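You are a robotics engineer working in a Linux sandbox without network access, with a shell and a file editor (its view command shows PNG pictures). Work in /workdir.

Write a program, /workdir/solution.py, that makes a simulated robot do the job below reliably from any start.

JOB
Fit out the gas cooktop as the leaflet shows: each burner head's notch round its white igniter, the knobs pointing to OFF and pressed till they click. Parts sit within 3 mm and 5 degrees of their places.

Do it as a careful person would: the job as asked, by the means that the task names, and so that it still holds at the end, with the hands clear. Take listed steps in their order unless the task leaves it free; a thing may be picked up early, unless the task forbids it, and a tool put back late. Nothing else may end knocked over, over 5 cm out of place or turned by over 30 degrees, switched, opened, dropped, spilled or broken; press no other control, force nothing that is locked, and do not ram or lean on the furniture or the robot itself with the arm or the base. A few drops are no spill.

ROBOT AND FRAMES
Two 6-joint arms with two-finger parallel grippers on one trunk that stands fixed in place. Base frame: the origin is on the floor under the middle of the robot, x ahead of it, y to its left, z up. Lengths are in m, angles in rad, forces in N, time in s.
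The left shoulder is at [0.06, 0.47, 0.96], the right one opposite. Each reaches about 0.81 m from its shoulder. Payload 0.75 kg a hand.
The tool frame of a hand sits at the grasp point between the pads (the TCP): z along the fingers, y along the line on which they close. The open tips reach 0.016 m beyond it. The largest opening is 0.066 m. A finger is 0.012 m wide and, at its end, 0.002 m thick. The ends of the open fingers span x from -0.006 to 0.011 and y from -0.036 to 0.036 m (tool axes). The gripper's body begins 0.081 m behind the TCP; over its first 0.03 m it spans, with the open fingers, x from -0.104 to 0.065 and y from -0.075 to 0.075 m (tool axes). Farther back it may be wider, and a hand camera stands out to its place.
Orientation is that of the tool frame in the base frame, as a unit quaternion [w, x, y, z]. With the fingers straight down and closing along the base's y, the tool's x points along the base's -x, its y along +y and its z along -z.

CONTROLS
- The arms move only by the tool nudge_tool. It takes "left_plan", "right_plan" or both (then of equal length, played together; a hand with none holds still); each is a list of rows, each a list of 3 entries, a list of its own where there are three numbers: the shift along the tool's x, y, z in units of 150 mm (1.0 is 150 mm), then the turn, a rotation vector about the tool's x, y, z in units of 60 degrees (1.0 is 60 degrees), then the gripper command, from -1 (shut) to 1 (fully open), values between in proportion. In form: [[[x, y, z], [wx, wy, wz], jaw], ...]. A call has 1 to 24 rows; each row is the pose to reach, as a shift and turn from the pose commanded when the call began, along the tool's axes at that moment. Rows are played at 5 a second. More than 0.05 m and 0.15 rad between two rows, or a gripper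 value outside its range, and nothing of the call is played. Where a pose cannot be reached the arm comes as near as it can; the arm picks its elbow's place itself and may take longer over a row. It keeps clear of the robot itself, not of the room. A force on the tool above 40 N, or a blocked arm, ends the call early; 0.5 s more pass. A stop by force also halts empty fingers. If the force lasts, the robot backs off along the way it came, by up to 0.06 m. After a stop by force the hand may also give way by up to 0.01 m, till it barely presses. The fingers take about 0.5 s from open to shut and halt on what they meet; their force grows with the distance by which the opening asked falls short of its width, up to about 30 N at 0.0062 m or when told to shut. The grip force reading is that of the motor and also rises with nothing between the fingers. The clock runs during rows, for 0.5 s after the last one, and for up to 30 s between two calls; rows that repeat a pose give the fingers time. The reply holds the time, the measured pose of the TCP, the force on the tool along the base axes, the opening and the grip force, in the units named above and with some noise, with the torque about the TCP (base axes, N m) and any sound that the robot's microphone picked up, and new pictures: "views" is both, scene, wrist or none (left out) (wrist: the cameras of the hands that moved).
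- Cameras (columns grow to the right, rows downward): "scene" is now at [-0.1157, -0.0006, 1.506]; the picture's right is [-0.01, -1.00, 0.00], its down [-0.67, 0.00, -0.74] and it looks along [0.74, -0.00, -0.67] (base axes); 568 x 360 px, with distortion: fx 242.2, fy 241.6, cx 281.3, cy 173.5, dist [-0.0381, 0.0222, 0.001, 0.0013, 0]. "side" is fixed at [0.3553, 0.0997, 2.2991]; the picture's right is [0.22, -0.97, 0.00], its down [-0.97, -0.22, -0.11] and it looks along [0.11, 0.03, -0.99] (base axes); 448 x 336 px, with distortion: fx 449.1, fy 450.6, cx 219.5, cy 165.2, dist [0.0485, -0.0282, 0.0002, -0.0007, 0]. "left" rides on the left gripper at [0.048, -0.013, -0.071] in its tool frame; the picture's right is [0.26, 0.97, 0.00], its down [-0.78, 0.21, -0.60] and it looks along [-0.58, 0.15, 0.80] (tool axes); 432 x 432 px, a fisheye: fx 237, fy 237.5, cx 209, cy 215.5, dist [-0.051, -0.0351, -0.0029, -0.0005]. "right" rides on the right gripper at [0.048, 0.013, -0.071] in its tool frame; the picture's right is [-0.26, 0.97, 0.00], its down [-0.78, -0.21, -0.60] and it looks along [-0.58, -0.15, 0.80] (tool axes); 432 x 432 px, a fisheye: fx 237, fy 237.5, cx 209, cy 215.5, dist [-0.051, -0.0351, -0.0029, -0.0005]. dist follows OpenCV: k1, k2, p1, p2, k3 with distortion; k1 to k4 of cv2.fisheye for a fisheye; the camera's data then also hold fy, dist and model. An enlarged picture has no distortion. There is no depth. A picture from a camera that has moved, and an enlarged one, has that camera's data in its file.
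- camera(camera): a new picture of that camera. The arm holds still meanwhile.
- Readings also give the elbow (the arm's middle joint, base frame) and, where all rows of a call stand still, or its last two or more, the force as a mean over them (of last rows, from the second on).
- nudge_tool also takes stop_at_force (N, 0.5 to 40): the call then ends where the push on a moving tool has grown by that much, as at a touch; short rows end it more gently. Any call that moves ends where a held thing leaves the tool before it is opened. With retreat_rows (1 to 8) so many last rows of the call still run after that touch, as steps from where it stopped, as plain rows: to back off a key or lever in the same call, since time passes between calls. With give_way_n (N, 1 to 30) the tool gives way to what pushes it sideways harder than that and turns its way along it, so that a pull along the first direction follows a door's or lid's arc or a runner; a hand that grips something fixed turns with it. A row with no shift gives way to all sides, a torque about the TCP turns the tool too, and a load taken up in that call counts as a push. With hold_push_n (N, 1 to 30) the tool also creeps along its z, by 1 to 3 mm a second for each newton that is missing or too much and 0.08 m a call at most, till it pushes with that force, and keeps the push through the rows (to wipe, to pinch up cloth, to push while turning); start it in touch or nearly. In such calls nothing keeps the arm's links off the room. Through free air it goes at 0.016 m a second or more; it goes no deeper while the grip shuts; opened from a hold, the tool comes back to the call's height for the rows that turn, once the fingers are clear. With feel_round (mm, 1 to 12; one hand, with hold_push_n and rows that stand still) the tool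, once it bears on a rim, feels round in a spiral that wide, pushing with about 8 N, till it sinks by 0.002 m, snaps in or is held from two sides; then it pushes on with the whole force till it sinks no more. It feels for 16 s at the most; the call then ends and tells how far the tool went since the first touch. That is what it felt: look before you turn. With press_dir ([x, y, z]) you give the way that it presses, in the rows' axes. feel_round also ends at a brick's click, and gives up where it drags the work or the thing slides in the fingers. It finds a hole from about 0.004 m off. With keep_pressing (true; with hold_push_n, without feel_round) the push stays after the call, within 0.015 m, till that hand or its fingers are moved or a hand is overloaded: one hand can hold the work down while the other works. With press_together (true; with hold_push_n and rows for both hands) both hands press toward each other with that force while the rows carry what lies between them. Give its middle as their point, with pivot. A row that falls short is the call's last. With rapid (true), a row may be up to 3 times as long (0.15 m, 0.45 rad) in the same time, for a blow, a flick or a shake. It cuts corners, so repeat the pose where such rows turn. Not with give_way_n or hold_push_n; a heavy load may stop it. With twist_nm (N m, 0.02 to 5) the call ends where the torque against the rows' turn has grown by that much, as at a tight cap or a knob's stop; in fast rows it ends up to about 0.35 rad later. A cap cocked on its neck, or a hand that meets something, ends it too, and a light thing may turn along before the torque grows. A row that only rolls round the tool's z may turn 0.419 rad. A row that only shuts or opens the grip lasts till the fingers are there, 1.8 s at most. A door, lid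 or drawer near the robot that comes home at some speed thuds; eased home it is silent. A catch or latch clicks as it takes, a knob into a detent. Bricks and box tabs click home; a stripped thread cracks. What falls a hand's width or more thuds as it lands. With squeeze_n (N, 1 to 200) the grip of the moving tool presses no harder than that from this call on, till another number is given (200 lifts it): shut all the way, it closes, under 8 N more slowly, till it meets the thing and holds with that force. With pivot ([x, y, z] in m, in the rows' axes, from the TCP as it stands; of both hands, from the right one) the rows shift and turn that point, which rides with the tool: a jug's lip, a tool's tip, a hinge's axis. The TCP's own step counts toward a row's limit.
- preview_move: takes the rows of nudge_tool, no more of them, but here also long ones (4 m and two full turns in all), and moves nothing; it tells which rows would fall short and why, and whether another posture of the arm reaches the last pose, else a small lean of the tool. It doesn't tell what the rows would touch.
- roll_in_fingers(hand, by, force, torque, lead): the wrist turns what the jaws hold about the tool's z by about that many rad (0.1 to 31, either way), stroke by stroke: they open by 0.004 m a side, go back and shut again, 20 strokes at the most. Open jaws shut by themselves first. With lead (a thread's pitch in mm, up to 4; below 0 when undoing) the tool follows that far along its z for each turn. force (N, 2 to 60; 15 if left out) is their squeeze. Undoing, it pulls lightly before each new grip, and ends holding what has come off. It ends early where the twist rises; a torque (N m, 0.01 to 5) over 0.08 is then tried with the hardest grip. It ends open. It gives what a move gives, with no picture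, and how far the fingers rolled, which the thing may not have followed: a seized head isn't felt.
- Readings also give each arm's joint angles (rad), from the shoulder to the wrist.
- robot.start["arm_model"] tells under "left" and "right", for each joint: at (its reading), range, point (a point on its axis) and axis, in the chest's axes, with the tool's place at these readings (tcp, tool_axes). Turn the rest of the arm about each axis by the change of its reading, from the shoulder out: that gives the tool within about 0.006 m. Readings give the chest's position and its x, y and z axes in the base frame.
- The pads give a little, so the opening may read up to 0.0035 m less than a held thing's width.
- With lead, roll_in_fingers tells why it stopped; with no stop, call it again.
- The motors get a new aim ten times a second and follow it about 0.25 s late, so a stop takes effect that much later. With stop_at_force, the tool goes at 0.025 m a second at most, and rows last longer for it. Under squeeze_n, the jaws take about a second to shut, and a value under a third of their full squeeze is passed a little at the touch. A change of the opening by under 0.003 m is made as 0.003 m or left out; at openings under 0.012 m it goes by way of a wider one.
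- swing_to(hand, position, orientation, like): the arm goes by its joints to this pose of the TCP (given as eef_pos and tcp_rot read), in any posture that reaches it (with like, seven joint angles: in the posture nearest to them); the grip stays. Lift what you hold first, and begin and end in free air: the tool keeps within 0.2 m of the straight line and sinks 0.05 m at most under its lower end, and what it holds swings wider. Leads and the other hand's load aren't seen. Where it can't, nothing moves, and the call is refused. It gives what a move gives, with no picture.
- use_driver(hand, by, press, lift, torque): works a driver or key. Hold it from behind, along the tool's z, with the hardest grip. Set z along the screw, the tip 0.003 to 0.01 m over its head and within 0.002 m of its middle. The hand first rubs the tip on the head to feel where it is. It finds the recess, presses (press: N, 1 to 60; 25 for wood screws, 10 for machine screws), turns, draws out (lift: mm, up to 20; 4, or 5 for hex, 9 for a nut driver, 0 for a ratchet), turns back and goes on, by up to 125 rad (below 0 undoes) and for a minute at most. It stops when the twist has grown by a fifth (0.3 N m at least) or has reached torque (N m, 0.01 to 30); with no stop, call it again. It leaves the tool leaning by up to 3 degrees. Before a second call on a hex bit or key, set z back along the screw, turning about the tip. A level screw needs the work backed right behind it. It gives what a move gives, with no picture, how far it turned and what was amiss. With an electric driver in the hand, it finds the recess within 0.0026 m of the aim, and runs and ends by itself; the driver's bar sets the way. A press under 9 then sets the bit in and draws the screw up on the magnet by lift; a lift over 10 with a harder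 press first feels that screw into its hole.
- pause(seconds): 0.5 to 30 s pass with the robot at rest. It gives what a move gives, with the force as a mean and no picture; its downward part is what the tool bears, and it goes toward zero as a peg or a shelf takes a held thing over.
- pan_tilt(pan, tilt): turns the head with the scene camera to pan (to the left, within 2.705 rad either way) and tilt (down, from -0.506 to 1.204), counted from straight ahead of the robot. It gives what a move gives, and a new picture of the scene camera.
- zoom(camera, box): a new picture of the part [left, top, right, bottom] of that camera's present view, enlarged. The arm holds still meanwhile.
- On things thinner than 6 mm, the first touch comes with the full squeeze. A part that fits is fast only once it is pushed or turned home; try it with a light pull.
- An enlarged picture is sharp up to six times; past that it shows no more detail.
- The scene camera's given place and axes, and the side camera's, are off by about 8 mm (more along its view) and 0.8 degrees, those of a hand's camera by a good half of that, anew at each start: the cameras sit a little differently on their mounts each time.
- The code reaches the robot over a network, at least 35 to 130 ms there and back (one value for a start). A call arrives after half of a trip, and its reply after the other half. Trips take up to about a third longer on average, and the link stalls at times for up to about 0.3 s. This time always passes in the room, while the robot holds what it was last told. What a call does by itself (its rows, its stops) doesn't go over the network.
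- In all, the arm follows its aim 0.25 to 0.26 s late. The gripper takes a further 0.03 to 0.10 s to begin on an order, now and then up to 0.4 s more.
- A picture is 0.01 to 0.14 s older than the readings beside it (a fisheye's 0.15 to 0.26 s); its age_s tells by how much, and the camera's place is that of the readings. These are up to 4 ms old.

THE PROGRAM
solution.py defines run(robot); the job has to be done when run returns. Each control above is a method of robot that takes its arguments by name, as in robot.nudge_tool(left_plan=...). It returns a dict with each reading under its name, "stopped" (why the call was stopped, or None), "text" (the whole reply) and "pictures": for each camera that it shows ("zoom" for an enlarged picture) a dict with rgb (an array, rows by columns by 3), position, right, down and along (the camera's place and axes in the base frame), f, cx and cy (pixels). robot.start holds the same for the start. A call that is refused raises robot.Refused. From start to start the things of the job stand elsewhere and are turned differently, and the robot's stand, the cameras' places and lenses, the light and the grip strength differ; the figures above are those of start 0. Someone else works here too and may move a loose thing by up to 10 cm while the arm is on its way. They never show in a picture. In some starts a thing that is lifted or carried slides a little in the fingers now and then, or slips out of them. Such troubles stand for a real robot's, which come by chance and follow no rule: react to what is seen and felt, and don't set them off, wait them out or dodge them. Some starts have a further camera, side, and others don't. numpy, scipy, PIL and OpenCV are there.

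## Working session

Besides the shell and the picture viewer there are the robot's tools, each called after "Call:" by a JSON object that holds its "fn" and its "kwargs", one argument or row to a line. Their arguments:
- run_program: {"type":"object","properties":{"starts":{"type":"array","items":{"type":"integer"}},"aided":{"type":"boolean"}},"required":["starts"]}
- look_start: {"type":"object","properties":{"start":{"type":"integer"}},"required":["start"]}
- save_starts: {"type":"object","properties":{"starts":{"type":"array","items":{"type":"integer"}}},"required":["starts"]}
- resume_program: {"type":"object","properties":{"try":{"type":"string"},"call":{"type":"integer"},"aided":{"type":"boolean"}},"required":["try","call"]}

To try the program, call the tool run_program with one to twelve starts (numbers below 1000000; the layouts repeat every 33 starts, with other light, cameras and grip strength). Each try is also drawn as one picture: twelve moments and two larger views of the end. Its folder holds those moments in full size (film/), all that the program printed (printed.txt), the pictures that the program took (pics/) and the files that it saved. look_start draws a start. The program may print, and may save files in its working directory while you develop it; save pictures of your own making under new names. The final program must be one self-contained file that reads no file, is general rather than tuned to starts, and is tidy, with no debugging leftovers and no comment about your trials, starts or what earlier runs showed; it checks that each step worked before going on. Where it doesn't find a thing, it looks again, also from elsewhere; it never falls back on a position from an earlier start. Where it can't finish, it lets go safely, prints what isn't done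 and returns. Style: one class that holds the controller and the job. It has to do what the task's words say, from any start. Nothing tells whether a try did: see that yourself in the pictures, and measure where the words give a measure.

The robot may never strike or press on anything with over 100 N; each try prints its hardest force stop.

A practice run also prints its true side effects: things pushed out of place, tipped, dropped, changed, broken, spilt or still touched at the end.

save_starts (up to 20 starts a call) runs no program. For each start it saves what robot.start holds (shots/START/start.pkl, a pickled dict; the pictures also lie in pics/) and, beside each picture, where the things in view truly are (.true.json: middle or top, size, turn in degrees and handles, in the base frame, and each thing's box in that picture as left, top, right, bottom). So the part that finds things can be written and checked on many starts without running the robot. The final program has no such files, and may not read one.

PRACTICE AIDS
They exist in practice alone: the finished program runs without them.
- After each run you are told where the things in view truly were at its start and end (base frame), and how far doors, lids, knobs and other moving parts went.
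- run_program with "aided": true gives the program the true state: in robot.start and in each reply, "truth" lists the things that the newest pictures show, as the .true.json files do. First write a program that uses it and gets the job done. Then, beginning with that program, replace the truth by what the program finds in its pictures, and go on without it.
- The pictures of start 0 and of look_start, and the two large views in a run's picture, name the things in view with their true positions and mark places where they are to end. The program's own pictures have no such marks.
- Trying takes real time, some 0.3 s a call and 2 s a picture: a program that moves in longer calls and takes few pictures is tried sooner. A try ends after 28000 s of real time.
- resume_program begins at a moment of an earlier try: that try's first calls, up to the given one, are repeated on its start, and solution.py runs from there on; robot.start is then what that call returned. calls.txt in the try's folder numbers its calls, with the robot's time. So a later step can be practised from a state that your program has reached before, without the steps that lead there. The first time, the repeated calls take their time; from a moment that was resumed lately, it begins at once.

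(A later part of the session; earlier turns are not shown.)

```bash
cd /workdir; for s in 181 182 153 170; do echo == $s; grep -E -B1 -A6 "PLAN.* slide " runs/047_start$s/log.txt | grep -vE "grate|miss|MARK" | grep -E "HOBREL|PLAN|SHUT" | cut -c1-150 | head -14; done; echo; awk '/HOBREL knob/{p=1} p' runs/047_start181/log.txt | grep -E "HOBREL|PLAN|PRINT|STOP|SHUT" | cut -c1-140 | head -50
```

```text
== 181
HOBREL large burner cap [ 143.7 -157.3  -46. ]
PLAN 4 large burner cap left lean 9 cost 3.2 slide [386.  221.3 740. ] [362.  209.3 742. ]
354 SHUT large burner cap 0.0587 0.06
HOBREL bezel [ -22.5 -233.8  -45.9]
PLAN 9 bezel left lean 9 cost 4.9 slide [410.2 354.5 740.1] [402.2 378.5 742.1]
518 SHUT bezel 0.0459 0.047
HOBREL knob [132.6 -58.  -46. ]
PLAN 11 knob left lean 24 cost 4.2 slide [367.9 123.9 740. ] [343.9 111.9 742. ]
== 182
HOBREL large burner head [-125.9 -233.6  -45.9]
PLAN 2 large burner head right lean 9 cost 1.1 slide [424.9 -77.  739.7] [ 424.9 -109.   741.7]
HOBREL large burner head [-130.3 -236.3  -46.1]
PLAN 2 large burner head right lean 17 cost 7.5 put_down [420.2 -79.  739.5] [460.    0.  785.6]
HOBREL knob [-42.3 238.  -46.2]
PLAN 10 knob left lean 24 cost 3.1 slide [573.9 399.2 739.4] [573.9 415.2 741.4]
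== 153
HOBREL large burner cap [ 141.7 -190.5  -46.4]
PLAN 4 large burner cap left lean 9 cost 3.4 slide [403.9 278.1 740.9] [375.9 270.1 742.9]
397 SHUT large burner cap 0.0585 0.06
== 170
HOBREL knob [-131.6  -89.   -46.1]
PLAN 10 knob left lean 24 cost 6.7 slide [410.7 122.  738.7] [386.7 134.  740.7]

HOBREL knob [105.6 -54.7 -46. ]
PLAN 11 knob left lean 18 cost inf seat [392.8 134.1 740. ] [574.7 229.9 794. ]
PRINT Setback: the knob is out of reach
HOBREL knob [-99.2  31.7  19.1]
PLAN 11 knob left lean 0 cost 5.2 put_down [613.2 163.8 805.1] [490. 360. 786.]
PRINT Setback: the knob is not where it was
HOBREL knob [132.6 -58.  -46. ]
PLAN 11 knob left lean 24 cost 4.2 slide [367.9 123.9 740. ] [343.9 111.9 742. ]
659 SHUT knob 0.0337 0.035
PRINT Setback: the knob is not where it was
HOBREL knob [23.8 85.3 50.2]
PLAN 11 knob left lean 24 cost 6.6 put_down [534.9  55.2 836.3] [490. 360. 786.]
HOBREL knob [27.5 78.7 71.8]
PLAN 11 knob left lean 49 cost 8.7 put_down [528.3  59.  857.8] [490. 360. 786.]
HOBREL knob [28.4 79.5 74.2]
PLAN 11 knob left lean 45 cost 8.1 put_down [527.9  57.9 860.2] [490. 360. 786.]
HOBREL knob [26.9 70.5 90.5]
PLAN 11 knob left lean 35 cost 7.1 put_down [524.7  66.4 876.5] [490. 360. 786.]
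HOBREL knob [ 29.2  64.4 101. ]
PLAN 11 knob left lean 45 cost 8.0 put_down [519.5  70.4 887. ] [490. 360. 786.]
708 SHUT knob 0.0 0.035
PRINT Setback: the fingers missed the knob
HOBREL knob [109.7  12.  -46.1]
PLAN 11 knob left lean 18 cost inf seat [424.   74.6 739.9] [575.3 230.4 794. ]
PRINT Setback: the knob is out of reach
HOBREL knob [ 31.2  60.7 104.1]
PLAN 11 knob left lean 40 cost 7.9 put_down [515.4  72.9 890.1] [490. 360. 786.]
HOBREL knob [ 32.7  65.  104.3]
PLAN 11 knob left lean 35 cost 7.1 put_down [516.3  68.5 890.3] [490. 360. 786.]
HOBREL knob [ 32.4  68.7 102. ]
PLAN 11 knob left lean 40 cost 7.7 put_down [518.4  65.4 888. ] [490. 360. 786.]
HOBREL knob [ 31.6  69.5 108.3]
PLAN 11 knob left lean 35 cost 7.3 put_down [519.4  65.1 894.3] [490. 360. 786.]
HOBREL knob [ 29.4  75.8 107.8]
PLAN 11 knob left lean 40 cost 7.7 put_down [524.6  60.8 893.8] [490. 360. 786.]
HOBREL knob [ 33.3  75.2 107.1]
PLAN 11 knob left lean 40 cost 8.2 put_down [520.9  59.3 893.2] [490. 360. 786.]
HOBREL knob [ 32.8  76.  104.5]
PLAN 11 knob left lean 24 cost 6.8 put_down [521.7  58.9 890.6] [490. 360. 786.]
HOBREL knob [28.6 78.8 94.6]
PLAN 11 knob left lean 24 cost 6.8 put_down [526.7  58.6 880.7] [490. 360. 786.]
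HOBREL knob [27.  80.2 91.7]
PLAN 11 knob left lean 24 cost 6.8 put_down [528.8  58.3 877.7] [490. 360. 786.]
772 SHUT knob 0.0 0.035
PRINT Setback: the fingers missed the knob
HOBREL knob [24.9 80.6 86.2]
PLAN 11 knob left lean 35 cost 7.7 put_down [531.7  58.6 872.3] [480. 620. 740.]
HOBREL knob [28.2 77.7 93.9]
PLAN 11 knob left lean 30 cost 7.5 put_down [527.4  59.4 880. ] [480. 620. 740.]
HOBREL knob [25.  78.9 94.1]
```

```bash
cd /workdir; wc -l src/*.py; cat dev/build.py; cat src/e_see.py
```

```text
  171 src/a_geom.py
  223 src/b_vision.py
  203 src/c_parts.py
  166 src/d_move.py
  408 src/e_see.py
  146 src/f_plan.py
  289 src/g_handle.py
  165 src/h_job.py
 1771 total
import glob,sys
src=''.join(open(f).read() for f in sorted(glob.glob('/workdir/src/*.py')))
if len(sys.argv)>1:
    src+='\nWATCH=%s\n'%(sys.argv[2] if len(sys.argv)>2 else 900)+open('/workdir/dev/guard.py').read()+open('/workdir/dev/t_harness.py').read()+open(f'/workdir/dev/t_{sys.argv[1]}.py').read()
compile(src,'s','exec'); open('/workdir/solution.py','w').write(src); print(src.count('\n'),'lines')

    # ------------------------------------------------------------ the model of the table

    def plate_level(self):
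        return TABLE + PLATE * MM if self.hob is None else self.hob[2, 3]

    def pose_of(self, part):
        return self.hob @ part.pose if part.fitted else part.pose

    def obstacles(self, without=None):
        return [(COOKTOP.solids, self.hob)] + [
            (part.shape.solids, self.pose_of(part)) for part in self.parts
            if part is not without and part.pose is not None and not (self.held and part is self.held.part)]

    def height_map(self, margin, without=None, leaflet=True, more=()):
        """Top of whatever stands within the margin of each 2 mm cell; x from 0 to 1.1 m, y from -0.7 to 1.1 m."""
        heights = np.full((900, 550), self.hob[2, 3] - PLATE * MM, np.float32)
        heights[:, :90] = 0.84
        outlines = []
        for solids, T in self.obstacles(without) + [(LEAFLET, self.leaflet)] * leaflet + list(more):
            for is_box, x, y, a, b, _, high in solids:
                outline = np.array([(a * i, b * j, 0) for i, j in CORNERS]) if is_box else circle(b / MM, 0)[:, :3]
                loops = [outline] + ([outline * a / b] if a and not is_box else [])
                outlines.append((T[2, 3] + high, [apply(T, loop + [x, y, 0])[:, :2] for loop in loops]))
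        for top, loops in sorted(outlines, key=lambda item: item[0]):
            cv2.fillPoly(heights, [((loop + [0, 0.7]) * 8000).astype(np.int32) for loop in loops], float(top), shift=4)
        size = 2 * int(margin / 0.002) + 1
        return cv2.dilate(heights, cv2.getStructuringElement(cv2.MORPH_ELLIPSE, (size, size)))

    @staticmethod
    def clearance(heights, poses, points):
        """Least height of the points over the map, for each pose."""
        P = apply(poses, points)
        return (P[..., 2] - sample(heights, (P[..., :2] + [0, 0.7]) * 500)).min(-1)

    def resting_poses(self, part, around):
        """The poses in which a part would come to rest within 0.1 m of a pose, on whatever lies there."""
        shape, heights, poses = part.shape, self.height_map(0, part, False), []
        near = grid(span(0.102, 0.003), span(0.102, 0.003), span(12, 4) * DEG if shape is GRATE else [0.0])
        for x, y, yaw in (chunk.T for chunk in np.array_split(near, len(near) // 60 + 1)):
            T = shift(around[0, 3] + x, around[1, 3] + y)[:, None] @ TILTS @ turn('z', yaw_of(around) + yaw)[:, None]
            T[..., 2, 3] = -self.clearance(heights, T, shape.bottom[::len(shape.bottom) // 120 + 1])
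            poses.append(T[np.arange(len(T)), np.argmin(T[..., 2, 3] + 0.004 * (1 - T[..., 2, 2]), axis=1)])
        return np.vstack(poses)

    # ------------------------------------------------------------ the head camera

    def scene_view(self):
        """The whole table as one sharp picture, put together from four enlarged ones."""
        if self.scene is None:
            self.scene = self.call('pan_tilt', pan=0.23, tilt=0.8)['pictures']['scene']
        whole = make_view(self.scene, camera_pose(self.scene))
        corners = project(whole, grid([0.2, 0.92], [-0.52, 0.9], [TABLE]))
        low, high = np.maximum(corners.min(0), 0), np.minimum(corners.max(0), np.array(whole.valid.shape[::-1]) - 1)
        scale = 700 / self.scene['f']
        centre, size = (whole.centre - low) * scale, ((high - low) * scale).astype(int)
        mosaic = np.zeros((size[1], size[0], 3), np.uint8)
        for corner in grid([0, 0.48], [0, 0.48]):
            box_pixels = np.r_[low + corner * (high - low), low + (corner + 0.52) * (high - low)]
            tile = self.call('zoom', camera='scene', box=box_pixels.round().astype(int).tolist())['pictures']['zoom']
            ratio = 700 / tile['f']
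            warp = np.c_[np.eye(2) * ratio, centre - ratio * np.array([tile['cx'], tile['cy']])]
            cv2.warpAffine(np.asarray(tile['rgb'], np.uint8), warp, tuple(size.tolist()), mosaic, cv2.INTER_LINEAR,
                           cv2.BORDER_TRANSPARENT)
        view = make_view(dict(rgb=mosaic, f=700, cx=centre[0], cy=centre[1]), camera_pose(tile))
        table = project(view, grid(np.linspace(0.36, 0.8, 40), np.linspace(-0.35, 0.7, 80), [TABLE]))
        light = view.log.mean(2)
        view.blue -= np.percentile(sample(view.blue, table), 35)
        view.brass, view.grey = view.blue < -0.12, (view.blue > 0.14) | (light < np.median(sample(light, table)) - 0.5)
        return view

    def hob_edges(self, view, T):
        """What shows of the cooktop at pose T, with the parts on it and in the hand in the way.
        To a hand's camera, a fitted bezel stands in for the boss that it surrounds."""
        others = [(solids, T @ inv(self.hob) @ pose) for solids, pose in self.obstacles()[1:]
                  if pose[2, 3] > self.hob[2, 3] - 0.01] + getattr(view, 'in_hand', [])
        edges = visible_edges(view, COOKTOP, T, others)
        for part in self.parts:
            if part.fitted and part.shape is BEZEL and view.fisheye:
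                place = shift(*part.place[:3, 3])
                rims = visible_edges(view, BEZEL, T @ place, [item for item in others if item[0] is not BEZEL.solids])
                rims[:, :3] += place[:3, 3]
                edges = np.vstack([edges[norm(edges[:, :2] - place[:2, 3], axis=1) > 0.012], rims])
        return edges

    def hob_guesses(self, view):
        """Poses in which to look for the cooktop: where it was, then wherever a plate of its size shows."""
        level = self.plate_level()
        if self.hob is not None:
            yield [self.hob]
        places = grid(np.arange(0.38, 0.8, 0.008), np.arange(-0.15, 0.45, 0.008), np.arange(0, 180, 3) * DEG)
        rim = np.array([(x * a, y * b, 0) for x, y in ((120, 215), (120, 100), (120, 0), (0, 215)) for a, b in CORNERS])
        inner, outer = rim * MM, (rim + 45 * np.sign(rim) * (np.abs(rim) > 110)) * MM
        steel = np.clip(view.blue / 0.25, 0, 1)
        scores = np.concatenate([
            (sample(steel, project(view, apply(T, inner))) - sample(steel, project(view, apply(T, outer)))).mean(1)
            for T in (flat(c[:, 0], c[:, 1], level, c[:, 2]) for c in np.array_split(places, 40))])
        near = grid(span(0.036, 0.003), span(0.027, 0.003), span(6, 1) * DEG)
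        for _ in range(8):
            x, y, yaw = place = places[np.argmax(scores)]
            scores[(np.abs(places - place) < [0.035, 0.028, 7 * DEG]).all(1)] = -1
            sides = [flat(x + near[:, 0], y + near[:, 1], level, yaw + side + near[:, 2]) for side in (0, np.pi)]
            yield [poses[i] for poses in sides for i in
                   np.argsort(-sweep(view, self.hob_edges(view, poses[len(poses) // 2]), poses, 0.002))[:2]]

    def find_hob(self, view):
        """The cooktop's pose in the head camera's view."""
        fits, spread, reaches = [], [0.02, 0.02, 0.002, 0.004, 0.004, 0.03], (4, 4, 3, 2, 2, 2)
        if self.hob is None:
            spread, reaches = [0.02] * 3 + [0.03] * 3, (8, 8, 6, 6, 4, 3, 2, 2)
        for guesses in self.hob_guesses(view):
            fits += [track(view, lambda T: self.hob_edges(view, T), T, T, spread, reaches) for T in guesses]
            best = max(fits, key=lambda fit: fit.count)
            if best.support > 0.8:
                break
        if best.support < 0.5:
            raise RuntimeError('the cooktop is not to be seen')
        return best.pose

    @staticmethod
    def peaks(view, shape, poses, count):
        """The few poses, well apart, in which the shape's colour and edges suit the view best; each with its score."""
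        poses = poses[sample(view.valid, project(view, poses[:, :3, 3])) > 0]
        poses = poses[colour_share(view, shape, poses) > 0.65]
        if not len(poses):
            return []
        edges = visible_edges(view, shape, flat(*poses[:, :3, 3].mean(0), yaw_of(poses[0])), edges=shape.plain)
        scores, found = sweep(view, edges, poses, 0.002), []
        for _ in range(count):
            found.append((scores.max(), poses[np.argmax(scores)]))
            scores[norm(poses[:, :2, 3] - found[-1][1][:2, 3], axis=1) < 0.015] = -1
        return found

    def table_peaks(self, view, shape, tiles):
        """Peaks for a shape that stands upright on the table, in square tiles round the given points."""
        level, found = self.hob[2, 3] - PLATE * MM, []
        heights = cv2.erode(self.height_map(0), np.ones((7, 7), np.uint8))
        step, yaws = (0.003, np.arange(0, 90, 3) * DEG) if shape is GRATE else (0.002, [0.0])
        for x, y in tiles:
            places = grid(x + span(0.06, step), y + span(0.06, step), yaws)
            places = places[sample(heights, (places[:, :2] + [0, 0.7]) * 500) < level + 0.03]
            places = places[np.min([distance_of(hand, places) for hand in HANDS], 0) < 0.76 + shape.radius]
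            found += self.peaks(view, shape, flat(places[:, 0], places[:, 1], level, places[:, 2]), 3)
        return found

    @staticmethod
    def fit_at(view, shape, T, others):
        """Fit of a shape that rests at about T, with a score; None if it would be mostly hidden there."""
        if len(visible_edges(view, shape, T, others)) <= 0.5 * len(visible_edges(view, shape, T)):
            return None
        spread = [0.005, 0.005] + ([0.002, 0.05, 0.05] if tilt_of(T) > DEG else [0.0005, 0.002, 0.002]) + [0.1]
        for reaches in ((6, 4, 3) if view.fisheye else (3, 2), (2, 2)):
            T = best_turn(view, shape, T)
            fit = track(view, lambda T: visible_edges(view, shape, T, others), T, T, spread, reaches)
            T = fit.pose
        fit.shape = shape
        fit.score = fit.support + 0.5 * sweep(view, visible_edges(view, shape, T, others), T[None], 0.002)[0]
        return fit

    def candidates(self, view, shape, peaks):
        """Fits at the best of the peaks. Those count less where a hand's camera has looked in vain."""
        fits, others = [], self.obstacles()
        for score, T in sorted(peaks, key=lambda peak: -peak[0]):
            if score < 0.15 or len(fits) == (7 if view.fisheye else 30):
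                break
            if all(norm(T[:2, 3] - fit.pose[:2, 3]) > 0.012 for fit in fits):
                fits += filter(None, [self.fit_at(view, shape, T, others)])
        for fit in fits:
            fit.score -= 0.2 * self.doubts_at(shape, fit.pose)
        return fits

    def doubts_at(self, shape, T):
        return sum(name == shape.name and norm(T[:2, 3] - spot) < 0.012 for name, spot in self.decoys)

    def assign(self, fits, parts):
        """Shares out the free spots that the fits lie on among the parts, so that they score best in all;
        a spot counts more for a part that was last near it."""
        for part in self.parts:
            if part.fitted:
                fits = [fit for fit in fits if fit.shape.kind != part.shape.kind
                        or norm(fit.pose[:2, 3] - self.pose_of(part)[:2, 3]) > 0.03]
        spots = [part.pose[:2, 3] for part in self.parts if part.pose is not None and not part.fitted]
        taken, scores, best = len(spots), np.zeros((len(parts), len(self.parts) + len(fits))), {}
        for fit in sorted((fit for fit in fits if fit.score > 0.8), key=lambda fit: -fit.score):
            spots.append(fit.pose[:2, 3])
            spot = np.argmax(norm(np.array(spots) - spots[-1], axis=1) < 0.03)
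            for index, part in enumerate(parts):
                score = fit.score - (0 if part.last is None else min(norm(fit.pose[:2, 3] - part.last[:2, 3]), 0.3))
                if part.shape is fit.shape and spot >= taken and score > scores[index, spot]:
                    scores[index, spot], best[index, spot] = score, fit.pose
        for index, spot in zip(*linear_sum_assignment(-scores)):
            parts[index].pose = best.get((index, spot))

    def survey(self):
        """Finds the cooktop and all loose parts with the head camera, the arms out of the way."""
        view = self.scene_view()
        view.pose = self.scene_fix @ view.pose
        seen, level = self.find_hob(view), self.plate_level()
        self.hob = flat(*seen[:2, 3], level, yaw_of(seen))
        self.scene_fix, view.pose = self.hob @ inv(seen) @ np.array([self.scene_fix, view.pose])
        if self.leaflet is None:
            self.leaflet = flat(*self.hob[:3, 3], 0)
        for part in self.parts:
            if part.pose is not None and not part.fitted and part.pose[2, 3] < level - (PLATE - 3) * MM:
                fit = self.fit_at(view, part.shape, part.pose, self.obstacles(part))
                if fit and fit.score < 0.7:
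                    part.pose, part.last = None, part.pose
        missing, fits = [part for part in self.parts if part.pose is None], []
        tiles = grid(np.arange(0.26, 0.9, 0.12), np.arange(-0.44, 0.9, 0.12))
        for shape in {part.shape.name: part.shape for part in missing}.values():
            fits += self.candidates(view, shape, self.table_peaks(view, shape, tiles))
        self.assign(fits, missing)
        self.pair_up()

    def pair_up(self):
        """Of two like parts, the one farther left is for the place farther left."""
        for a, b in zip(self.parts[::2], self.parts[1::2]):
            if a.shape is b.shape and not (a.fitted or b.fitted or a.pose is None or b.pose is None):
                if (a.pose[1, 3] > b.pose[1, 3]) != (self.hob[0, 0] > 0):
                    a.pose, b.pose = b.pose, a.pose

    # ------------------------------------------------------------ the hand cameras

    def hand_view(self, hand, picture=None, reading=None):
        """The hand camera's view, with the fingers blanked out."""
        picture = picture or self.call('camera', camera=hand)['pictures'][hand]
        tool = self.rejoint(hand, self.read_pose(hand) if reading is None else reading, self.offsets[hand])
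        view = make_view(picture, tool @ self.mount[hand])
        view.tool, view.in_hand = tool, []
        fingers = np.zeros_like(view.valid)
        for points in finger_points(self.opening(hand)):
            cv2.fillConvexPoly(fingers, cv2.convexHull(project(view, apply(tool, points)).astype(np.int32)), 1)
        view.valid &= 1 - cv2.dilate(fingers, np.ones((7, 7), np.uint8))
        return view

    def find_mount(self, hand, shots):
        """Place of the camera on the gripper, from the outline of the open fingers."""
        picture, reading = shots[0]
        view = make_view(dict(picture, rgb=np.mean([shot[0]['rgb'] for shot in shots], 0)),
                         inv(reading) @ camera_pose(picture))
        edges, poses = finger_edges(self.opening(hand)), shift(*grid(*[span(0.0165, 0.0015)] * 3).T)
        normals = image_normals(view, edges[:, :3], edges[:, 3:6])[1] * 3 * edges[:, 6:]
        pixels, grey = project(view, apply(poses, edges[:, :3])), view.log.mean(2)
        contrast = np.clip(sample(grey, pixels + normals) - sample(grey, pixels - normals), -0.7, 0.7).mean(1)
        fit = track(view, lambda T: edges, poses[np.argmax(contrast)], np.eye(4), [0.01] * 6)
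        self.mount[hand] = inv(fit.pose) @ view.pose if fit.support > 0.6 else view.pose

    def spot_hob(self, view):
        """The cooktop in the view of a hand camera whose direction is not yet known well."""
        angles = grid(span(8.4, 0.6), span(8.4, 0.6), span(9, 1.5)) * DEG
        turns = np.tile(np.eye(4), (len(angles), 1, 1))
        turns[:, :3, :3] = Rotation.from_rotvec(angles).as_matrix()
        poses = view.pose @ turns @ inv(view.pose) @ self.hob
        scores = sweep(view, self.hob_edges(view, self.hob), poses, 0.002)
        return max((track(view, lambda T: self.hob_edges(view, T), poses[i], poses[i], [0.02] * 3 + [0.1] * 3,
                          (24, 24, 16, 16, 12, 8, 6, 4, 3, 2, 2)) for i in np.argsort(-scores)[:3]),
                   key=lambda fit: fit.count)

    def calibrate(self):
        """The joint readings are off by fixed angles. Finds them from views of the cooktop in several postures.
        The table is then known to reach as far as the things on it."""
        sightings = []
        for hand in HANDS:
            azimuth, distance = azimuth_of(hand, self.hob[:3, 3]), distance_of(hand, self.hob[:3, 3])
            shots = []
            for aside, back, z, lean, yaw, roll in ((-0.1, 0.0, 0.93, -0.1, 0, -1.1), (-0.2, 0.08, 0.91, 0.25, 0.45, 0),
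                                                    (0, 0.2, 0.89, 0.5, 0, 0.2), (0.2, 0.1, 0.91, 0.25, -0.45, 0),
                                                    (0.08, 0.02, 0.93, 0, 0, 1.1)):
                backs, leans = grid(np.arange(-0.1, 0.45, 0.01), np.arange(-0.2, 0.7, 0.05)).T
                poses = flat(*SHOULDER[hand][:2], z, azimuth + aside) @ shift(distance - backs) @ aim(yaw, leans, roll)
                cost = np.abs(backs - back) + 0.3 * np.abs(leans - lean) + (joint_room(inverse(hand, poses)) < 0.1)
                self.travel(hand, poses[np.argmin(cost)])
                shots.append((self.call('camera', camera=hand)['pictures'][hand], self.read_pose(hand)))
            self.park(hand)
            self.find_mount(hand, shots)
            for picture, reading in shots:
                view = self.hand_view(hand, picture, reading)
                fit = self.spot_hob(view)
                if fit.support > 0.7 and fit.count > 50:
                    spread = inv(fit.weight) + np.diag(np.square([0.0007] * 3 + [0.002] * 3))
                    sightings.append((HANDS.index(hand), reading, inv(reading) @ fit.pose, np.linalg.cholesky(spread)))

        def residuals(x):
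            hob, offsets = self.hob @ flat(*x[:4]), x[4:].reshape(2, 6)
            misses = [np.linalg.solve(spread, untwist(inv(self.rejoint(HANDS[i], reading, offsets[i]) @ seen) @ hob))
                      for i, reading, seen, spread in sightings]
            return np.r_[np.ravel(misses), x / ([0.02, 0.02, 0.01, 0.05] + [0.02, 0.01, 0.01, 0.08, 0.02, 0.08] * 2)]

        if min(sum(s[0] == i for s in sightings) for i in (0, 1)) < 2:
            raise RuntimeError('a hand camera does not show the cooktop')
        x = least_squares(residuals, np.zeros(16), loss='soft_l1', x_scale=0.01).x
        self.offsets = dict(zip(HANDS, x[4:].reshape(2, 6)))
        change = self.hob @ flat(*x[:4]) @ inv(self.hob)
        self.hob, self.scene_fix, self.leaflet = change @ self.hob, change @ self.scene_fix, change @ self.leaflet
        self.hob_home = self.hob
        for part in self.parts:
            if part.pose is not None:
                part.pose = change @ part.pose
        standing = [apply(part.pose, part.shape.sole) for part in self.parts if part.pose is not None]
        self.table = Delaunay(np.vstack(standing + [apply(self.hob, COOKTOP.edges[:, :3])])[:, :2])

    def locate_hob(self, view):
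        """The cooktop's pose as this view shows it; if too little of it is in sight, the pose known so far."""
        in_sight = len(self.hob_edges(view, self.hob))
        if in_sight < 30:
            return self.hob
        spread = [0.004, 0.004, 0.002, 0.004, 0.004, 0.015]
        fit = track(view, lambda T: self.hob_edges(view, T), self.hob, self.hob, spread)
        if fit.support < 0.75:
            near = grid(span(0.021, 0.0015), span(0.021, 0.0015), span(4.5, 0.75) * DEG)
            poses = self.hob @ flat(near[:, 0], near[:, 1], 0, near[:, 2])
            T = poses[np.argmax(sweep(view, self.hob_edges(view, self.hob), poses, 0.0015))]
            moved = track(view, lambda T: self.hob_edges(view, T), T, T, spread)
            if moved.support > fit.support and moved.count > max(fit.count, 40):
                fit = moved
        if fit.support < 0.5 and in_sight < 60:
            return self.hob
        if fit.support < 0.5:
            raise RuntimeError('the cooktop is not where it was')
        self.hob = flat(*fit.pose[:2, 3], self.hob[2, 3], yaw_of(fit.pose))
        return fit.pose

    def locate_part(self, view, part, expected, wide, askew=False):
        """Fit of a part that rests within so far of the expected pose; askew, it may also be propped up there."""
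        shape = part.shape
        others = [(solids, T) for solids, T in self.obstacles(part) if norm(T[:2, 3] - expected[:2, 3]) < 0.3]
        level, free = [0.01, 0.01, 0.001, 0.004, 0.004, 0.1], [0.01, 0.01, 0.003, 0.1, 0.1, 0.1]

        def fit_from(start, spread):
            T = start
            if shape.mark is not None:
                T = track(view, lambda T: visible_edges(view, shape, T, others, shape.plain), T, T, spread, (5, 3)).pose
                T = best_turn(view, shape, T)
            fit = track(view, lambda T: visible_edges(view, shape, T, others), T,
                        start @ turn('z', yaw_of(inv(start) @ T)), spread, (5, 4, 3, 2, 2, 2), blur=shape.blur)
            fit.support *= colour_share(view, shape, fit.pose) > 0.5
            return fit

        def lowest(T):
            return T[2, 3] - shape.radius * np.sin(tilt_of(T))

        near = grid(span(wide, 0.0015), span(wide, 0.0015), span(6, 1.5) * DEG if shape is GRATE else [0.0])
        poses = expected @ flat(near[:, 0], near[:, 1], 0, near[:, 2])
        best = poses[np.argmax(sweep(view, visible_edges(view, shape, expected, others, shape.plain), poses, 0.002))]
        fits = [fit_from(expected, level), fit_from(best, level)]
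        enough = max(fit.support for fit in fits) + 0.03 + 3 * shape.blur
        if askew:
            around = turn('z', np.arange(6) * np.pi / 3)
            propped = around @ shift(-0.002, 0, 0.003) @ turn('y', -0.003 / shape.radius) @ inv(around)
            for start in (expected, best, best @ shift(z=shape.depth), *expected @ propped):
                fit = fit_from(start, free)
                if fit.support > enough and (self.held or lowest(fit.pose) > lowest(expected) - 0.004):
                    fits.append(fit)
        return max(fits, key=lambda fit: fit.support)

    def look_down(self, point, distance):
        """Points the nearer hand at a point, from at least so far; tells which hand that is."""
        hand = min(HANDS, key=lambda hand: distance_of(hand, point))
        leans, backs = grid(np.arange(0, 55, 5) * DEG, distance + np.arange(0, 0.1, 0.02)).T
        poses = within_reach(hand, shift(*point) @ aim(azimuth_of(hand, point), leans) @ shift(z=-backs))
        close = self.clearance(self.height_map(0.012), poses, np.vstack(hand_points(MAX_OPENING))) < 0.02
        costs = close + backs + 0.01 * leans - np.minimum(joint_room(inverse(hand, poses)), 0.1)
        self.park(HANDS[hand == 'left'])
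        self.travel(hand, poses[np.argmin(costs)], MAX_OPENING)
        return hand

    def look_for(self, part):
        """Looks for a part with a hand's camera: where it was last, then on the cooktop and round it."""
        stations = np.array([(0, 120), (0, -120), (90, 320), (90, -320), *grid([-170], [270, 90, -90, -270])])
        for around in [part.last] * (part.last is not None) + list(self.leaflet @ shift(*stations.T * MM)):
            view = self.hand_view(self.look_down(np.r_[around[:2, 3], self.hob[2, 3]], 0.13))
            peaks = self.table_peaks(view, part.shape, around[:2, 3] + 0.06 * np.array(CORNERS))
            peaks += self.peaks(view, part.shape, self.resting_poses(part, around), 7)
            peaks += [(1.0, T) for _, T in self.peaks(view, part.shape, self.goal_poses(part), 1)]
            self.assign(self.candidates(view, part.shape, peaks), [part])
            if part.pose is not None:
                return
        raise RuntimeError(f'the {part.shape.name} is not to be seen')

    def doubt(self, part):
        """Gives up the pose that a part was thought to have."""
        self.decoys.append((part.shape.name, part.pose[:2, 3]))
        part.pose, part.last = None, part.pose

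    def locate_held(self, view):
        """Fit of the part in the fingers; it may have slid on the pads or swung about the line on which they close."""
        shape, grip = self.held.part.shape, self.held.grip
        expected = view.tool @ grip
        others = [(solids, T) for solids, T in self.obstacles() if norm(T[:2, 3] - expected[:2, 3]) < 0.2]

        def fit_from(T, reaches):
            return track(view, lambda T: visible_edges(view, shape, T, others), T, T,
                         [0.0015, 0.0007, 0.001, 0.01, 0.02, 0.02], reaches, grip[:3, :3], shape.blur)

        slides = grid(span(24, 3) * DEG, span(0.008, 0.002), span(0.008, 0.002))
        pad = view.tool @ shift(0.003, 0, 0.011)
        poses = pad @ shift(slides[:, 1], 0, slides[:, 2]) @ turn('y', slides[:, 0]) @ inv(pad) @ expected
        scores = sweep(view, visible_edges(view, shape, expected), poses, 0.0015) - 0.1 * np.abs(slides[:, 0])
        fit, moved = fit_from(expected, (4, 3, 3, 2, 2)), [fit_from(expected, (8, 6, 4, 3, 2, 2))]
        for _ in range(6 if fit.support < 0.6 else 1):
            best = np.argmax(scores)
            scores[(np.abs(slides - slides[best]) < [7 * DEG, 0.003, 0.003]).all(1)] = -1
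            moved.append(fit_from(poses[best], (6, 4, 3, 2, 2)))
        fit = max([fit] + moved, key=lambda other: other.support + 0.1 * (other is fit))
        if fit.support >= SEEN:
            self.held.grip = inv(view.tool) @ fit.pose
        view.in_hand = [(shape.solids, view.tool @ self.held.grip)]
        return fit
```

```bash
cd /workdir; cat src/g_handle.py
```

```text
    # ------------------------------------------------------------ handling

    def refresh(self, hand, part, wide):
        """Finds a loose part with the hand's camera and notes its pose; tells how far that has changed. Less of
        the part need show, as in a shadow, where it has just been seen or has turned up a second time."""
        before, askew = part.pose, bool(self.held) or tilt_of(part.pose) > 1.5 * DEG
        fit = self.locate_part(self.hand_view(hand), part, before, wide, askew)
        if fit.support < SEEN - 0.12 * (wide < 0.005 or self.doubts_at(part.shape, before) > 0):
            self.doubt(part)
            raise RuntimeError(f'the {part.shape.name} is not where it was')
        part.pose = fit.pose if askew else flat(*fit.pose[:3, 3], yaw_of(fit.pose))
        if not part.shape.period:
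            part.pose = part.pose @ turn('z', yaw_of(inv(part.pose) @ before))
        return gap(part.pose, before)

    def grasp(self, move):
        """Shuts the fingers on the part; gives up before touching it if it lies otherwise than was planned for."""
        hand, part, shape = move.hand, move.part, move.part.shape
        tips = finger_tips(shape.opening)
        depth = shape.height - apply(move.hold, tips)[:, 2].min() + 0.008
        if not self.held:
            self.park(HANDS[hand == 'left'])
        self.travel(hand, within_reach(hand, shift(z=depth + 0.03) @ part.pose @ move.hold), shape.opening)
        goal = min(self.goal_poses(part), key=lambda T: norm(gap(T, part.pose)))
        if norm(gap(goal, part.pose)[:3]) < 0.012 and shape is not KNOB:
            if self.inspect(hand, part, inv(self.hob) @ goal):
                return False
            move.hold = shift(z=0.002 * (shape.kind == 'cap')) @ move.hold
        change = self.refresh(hand, part, 0.012)
        if norm(change[:3]) > 0.009 or norm(change[3:]) > 8 * DEG:
            return False
        self.settle(hand, shift(z=depth) @ part.pose @ move.hold, tips, 0.002)
        self.refresh(hand, part, 0.0045)
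        self.reviewed = False
        self.settle(hand, part.pose @ move.hold, tips, 0.0012, depth)
        self.shut_on(hand, shape.name, shape.width, shape.squeeze)
        return True

    def shut_on(self, hand, name, width, squeeze):
        self.set_jaw(hand, 0.0, squeeze_n=squeeze)
        if not -0.005 < self.opening(hand) - width < 0.004:
            raise RuntimeError(f'the fingers missed the {name}')

    def release(self, hand, opening):
        self.set_jaw(hand, opening, squeeze_n=200)
        self.rise(hand, 0.035)
        self.set_jaw(hand, opening)

    def lift(self, move):
        """Takes up the grasped part, from where it lies or from the other hand."""
        hand, part, giver = move.hand, move.part, self.held
        grip = inv(self.tool(hand)) @ part.pose
        grip[1, 3] = inv(move.hold)[1, 3]
        if giver:
            self.set_jaw(giver.hand, part.shape.opening)
        self.held = Record(part=part, hand=hand, grip=grip, index=move.index)
        if giver:
            self.set_jaw(hand, 0.0)
            self.release(giver.hand, part.shape.opening)
            self.park(giver.hand)
        else:
            way = self.way_out(part)
            if norm(way) > 0.002:
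                self.glide(hand, np.r_[way, 0.003])
            self.rise(hand, 0.02 + (part.shape.clear if part.pose[2, 3] > self.hob[2, 3] - 0.01 else 0))
        self.look_at_load()

    def hanging_grip(self):
        """The grip at its worst: a grate may swing down about the pads until its frame lies against the fingers."""
        if self.held.part.shape is not GRATE:
            return self.held.grip
        hold, pad = GRATE.holds[self.held.index], shift(0.003, 0, 0.011)
        return pad @ turn('y', 77 * DEG - np.arccos(-hold[2, 2])) @ inv(pad) @ inv(hold)

    def load_pose(self):
        return self.tool(self.held.hand) @ self.held.grip

    def look_at_load(self, with_hob=False):
        view = self.hand_view(self.held.hand)
        if self.locate_held(view).support < SEEN:
            raise RuntimeError(f'the {self.held.part.shape.name} does not show in the fingers')
        if with_hob:
            self.locate_hob(view)

    def carry(self, target):
        """Takes the held part, no higher than needed, round the shoulder to the target pose or above it."""
        hand, shape = self.held.hand, self.held.part.shape
        start, end = self.tool(hand), target @ inv(self.held.grip)
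        heights, with_leaflet = self.height_map(0.012, leaflet=False), self.height_map(0.012)
        points = np.vstack([apply(self.held.grip, shape.sole), *hand_points(shape.width),
                            apply(self.hanging_grip(), shape.sole) + 0.008 * end[2, :3]])
        share, steps = np.linspace(0, 1, 25), np.abs(np.arange(25)[:, None] - np.arange(25))
        polar = np.array([(azimuth_of(hand, T[:3, 3]), distance_of(hand, T[:3, 3])) for T in (start, end)])
        azimuth, distance = (polar[0] + (polar[1] - polar[0]) * share[:, None]).T
        turned = wrap(yaw_of(target) - yaw_of(self.load_pose()))
        options = []
        for angle, bow in grid([turned, turned - np.sign(turned) * 2 * np.pi], [0, 0.03, 0.07, -0.04]):
            path = turn('z', angle * (share - 1)) @ end
            out = distance - bow * np.sin(np.pi * share)
            path[:, :2, 3] = SHOULDER[hand][:2] + out[:, None] * np.c_[np.cos(azimuth), np.sin(azimuth)]
            needed = end[2, 3] + 0.012 - self.clearance(heights, path, points)
            needed[0], needed[-1] = start[2, 3], max(end[2, 3], needed[-1] * (shape is GRATE))
            path[:, 2, 3] = (needed - 0.008 * np.maximum(steps - 2, 0)).max(1)
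            path = within_reach(hand, path)
            q, strain = inverse(hand, path), shoulder_strain(hand, path, path @ self.held.grip, shape.weight).max()
            cost = (np.abs(np.diff(q, axis=0)).max(1) ** 2).sum() + 5 * path[:, 2, 3].mean()
            cost += 5 * max(0, 0.05 - joint_room(q[1:-1]).min()) + 20 * max(0, strain - MAX_STRAIN)
            options.append((cost + 0.05 * (self.clearance(with_leaflet, path, points) < 0).sum(), path))
        path = min(options, key=lambda option: option[0])[1]
        length = max(norm(np.diff(path[:, :3, 3], axis=0), axis=1).sum() / 0.025, abs(turned) / 0.12)
        path = path[np.unique(np.linspace(0, 24, int(length) + 2).round().astype(int))]
        self.play(hand, [path[0], *path, path[-1], path[-1]])

    def hover(self, target, height, tolerance):
        """Settles the held part so far above a pose."""
        shape, grip = self.held.part.shape, self.held.grip
        self.settle(self.held.hand, shift(z=height) @ target @ inv(grip), apply(grip, shape.pegs), tolerance)

    def lower(self, target, beyond):
        """Takes the held part straight down, so far past the height of the target pose."""
        return self.glide(self.held.hand, np.array([0, 0, target[2, 3] - self.load_pose()[2, 3] - beyond]), 0.004)

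    def let_go(self):
        hand, part = self.held.hand, self.held.part
        self.relax(hand)
        self.held, part.pose = None, self.load_pose()
        self.release(hand, part.shape.opening)

    def can_bring(self, target):
        """Whether the arm can put the part into that pose as it now sits in the fingers."""
        tool = target @ inv(self.held.grip)
        return joint_room(inverse(self.held.hand, tool)) > -0.06 and tool[2, 2] < -np.cos(60 * DEG)

    def lay_down(self, target):
        """If the part has swung by more than the arm can make up for, it is set on its low edge and rolled level."""
        hand, part, first = self.held.hand, self.held.part, target
        level = inv(part.shape.holds[self.held.index])
        if not self.can_bring(target):
            swung = target @ inv(level) @ self.held.grip
            feet = apply(swung, part.shape.bottom)
            low = feet[:, 2] < feet[:, 2].min() + 0.002
            first = shift(*(apply(target, part.shape.bottom) - feet)[low].mean(0)) @ swung
        self.carry(shift(z=0.025) @ first)
        if first is target:
            self.hover(target, 0.012, 0.002)
        self.lower(first, 0.001)
        if first is not target:
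            self.glide(hand, gap(target @ inv(level), self.tool(hand))[:3])
            self.held.grip = level
        self.let_go()
        part.pose = target

    def get_rid(self):
        """Lays the held part on a free spot nearby, or else on whatever is under it."""
        hand, part = self.held.hand, self.held.part
        if self.locate_held(self.hand_view(hand)).support < SEEN:
            self.held.grip = self.hanging_grip()
        self.rise(hand, 0.03)
        maps, part.pose = self.maps_without(part), self.load_pose()
        for margin in (0.03, 0.018, 0.009):
            poses = np.vstack(self.free_spots(part, self.height_map(margin), [hand]) or [np.zeros((0, 4, 4))])
            costs = self.rate(hand, part.shape, poses, maps, [self.held.index]).min(1)
            if np.isfinite(costs).any():
                return self.lay_down(poses[np.argmin(costs + 10 * norm(poses[:, :2, 3] - part.pose[:2, 3], axis=1))])
        self.glide(hand, np.array([0, 0, -self.clearance(maps[0], part.pose, part.shape.bottom)]), 0.004)
        return self.let_go()

    def put_down(self, move):
        self.lift(move)
        self.lay_down(move.target)

    def pass_over(self, move):
        """Holds a grate out to the left hand, which takes it by the opposite prong."""
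        self.lift(move)
        self.carry(move.target)
        self.set_jaw(move.hand, 0.0)
        self.look_at_load()
        move.part.pose = self.load_pose()

    def slide(self, move):
        """Slides a part along what it lies on."""
        hand, part = move.hand, move.part
        way, hold = gap(move.target, part.pose), inv(part.pose) @ self.target[hand]
        self.play(hand, [nudged(part.pose, way * share) @ hold for share in np.linspace(0, 1, 18)])
        self.relax(hand)
        there = self.tool(hand) @ inv(hold)
        part.pose = flat(*there[:2, 3], part.pose[2, 3], yaw_of(there))
        self.release(hand, part.shape.opening)
        self.refresh(hand, part, 0.012)

    def press_home(self, hand):
        """Presses straight down, harder and harder, until the knob clicks."""
        self.heading[hand] = np.array([0.0, 1, 0, 0, 0, 0])
        for push in np.arange(0.2, 2.1, 0.2):
            reply = self.play(hand, [self.target[hand]] * 2, push=push)
            if reply.get('heard') == 'snap' or reply[hand + '_wrist_force'][2] > 32:
                break
        return reply.get('heard') == 'snap'

    def height_over(self, goal):
        return self.load_pose()[2, 3] - (self.hob @ goal)[2, 3]

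    def insert(self, goal, aside):
        """Lowers the held part into its pose on the cooktop; tells whether it went in."""
        hand, shape = self.held.hand, self.held.part.shape
        if not self.can_bring(self.hob @ goal):
            raise RuntimeError(f'the {shape.name} has swung in the fingers')
        self.hover(self.hob @ goal, shape.clear + 0.01, 0.002)
        self.look_at_load(True)
        outward = self.target[hand][:3, 2] * [1, 1, 0]
        outward = outward / norm(outward) if shape is RING else -toward_shoulder(hand, self.target[hand][:3, 3])
        self.hover(shift(*outward * (aside - 0.003 * (shape is RING))) @ self.hob @ goal, shape.depth + 0.004, 0.0007)
        if shape is KNOB:
            self.lower(self.hob @ goal, 0.006 - shape.depth)
            if self.height_over(goal) > shape.depth - 0.002:
                return False
        reply = self.lower(self.hob @ goal, 0.001)
        if shape is RING:
            self.glide(hand, 0.005 * outward, 0.002)
        if shape is KNOB:
            return self.height_over(goal) < 0.008 and (reply.get('heard') == 'snap' or self.press_home(hand))
        if shape.slack < self.height_over(goal) < 0.0065:
            self.glide(hand, np.array([0, 0, -0.003]))
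        return self.height_over(goal) < shape.slack

    def seat(self, move):
        self.lift(move)
        hand, part, shape = move.hand, move.part, move.part.shape
        goal = inv(self.hob) @ move.target
        self.carry(shift(z=shape.clear + 0.015) @ move.target)
        for attempt, aside in enumerate((0, -0.0015, 0.001, 0, -0.001, 0.002)):
            if attempt:
                self.relax(hand)
                self.rise(hand, shape.clear + 0.012)
                self.set_jaw(hand, 0.0)
            self.look_at_load(True)
            home = self.insert(goal, aside)
            if home:
                break
        if shape is KNOB and not home:
            raise RuntimeError('the knob does not go on its stem')
        self.let_go()
        if home:
            self.inspect(hand, part, goal)

    def inspect(self, hand, part, goal, turn_limit=3.5 * DEG):
        """Notes where the hand's camera shows the part, and tells whether that is its pose on the cooktop.
        A head has some play, and its cap goes where the head is."""
        view = self.hand_view(hand)
        hob = self.locate_hob(view)
        fit = self.locate_part(view, part, hob @ goal, 0.009, True)
        if fit.support < SEEN:
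            part.pose, part.last, part.fitted = None, self.pose_of(part), False
            raise RuntimeError(f'the {part.shape.name} does not show in its place')
        error = untwist(inv(hob @ goal) @ fit.pose)
        lifted = error[2] + part.shape.radius * norm(error[3:5])
        part.fitted = norm(error[:2]) < 0.0028 and lifted < 0.003 and abs(error[5]) < turn_limit
        part.pose = goal if part.fitted else self.hob @ inv(hob) @ fit.pose
        for head, cap in zip(self.parts[2:4], self.parts[4:6]):
            if head is part and part.fitted:
                cap.place[:2, 3] = (inv(hob) @ fit.pose)[:2, 3]
        return part.fitted

    def review(self):
        """Inspects the uppermost part on each burner and stem anew, in doubt twice; what has been knocked has to be
        done again."""
        known = [part for part in self.parts if part.pose is not None]
        spots = np.array([self.pose_of(part)[:2, 3] for part in known])
        for index, part in enumerate(known):
            too_far = self.pushes and distance_of('left', spots[index]) > 0.7
            if part.fitted and not too_far and (norm(spots[index + 1:] - spots[index], axis=1) > 0.03).all():
                goal = part.pose
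                for distance, aside in ((0.05, 0), (0.03, 0.035)):
                    top = shift(y=aside) @ self.hob @ goal @ shift(z=part.shape.height)
                    if self.inspect(self.look_down(top[:3, 3], distance), part, goal, 10 * DEG):
                        break
        self.reviewed = True

    def carry_out(self, move):
        self.surveyed = False
        if np.isinf(move.cost):
            if not self.held:
                self.doubt(move.part)
                self.look_for(move.part)
            raise RuntimeError(f'the {move.part.shape.name} is out of reach')
        if self.grasp(move):
            move.action(move)
            self.reviewed = self.next_part() is not None
```

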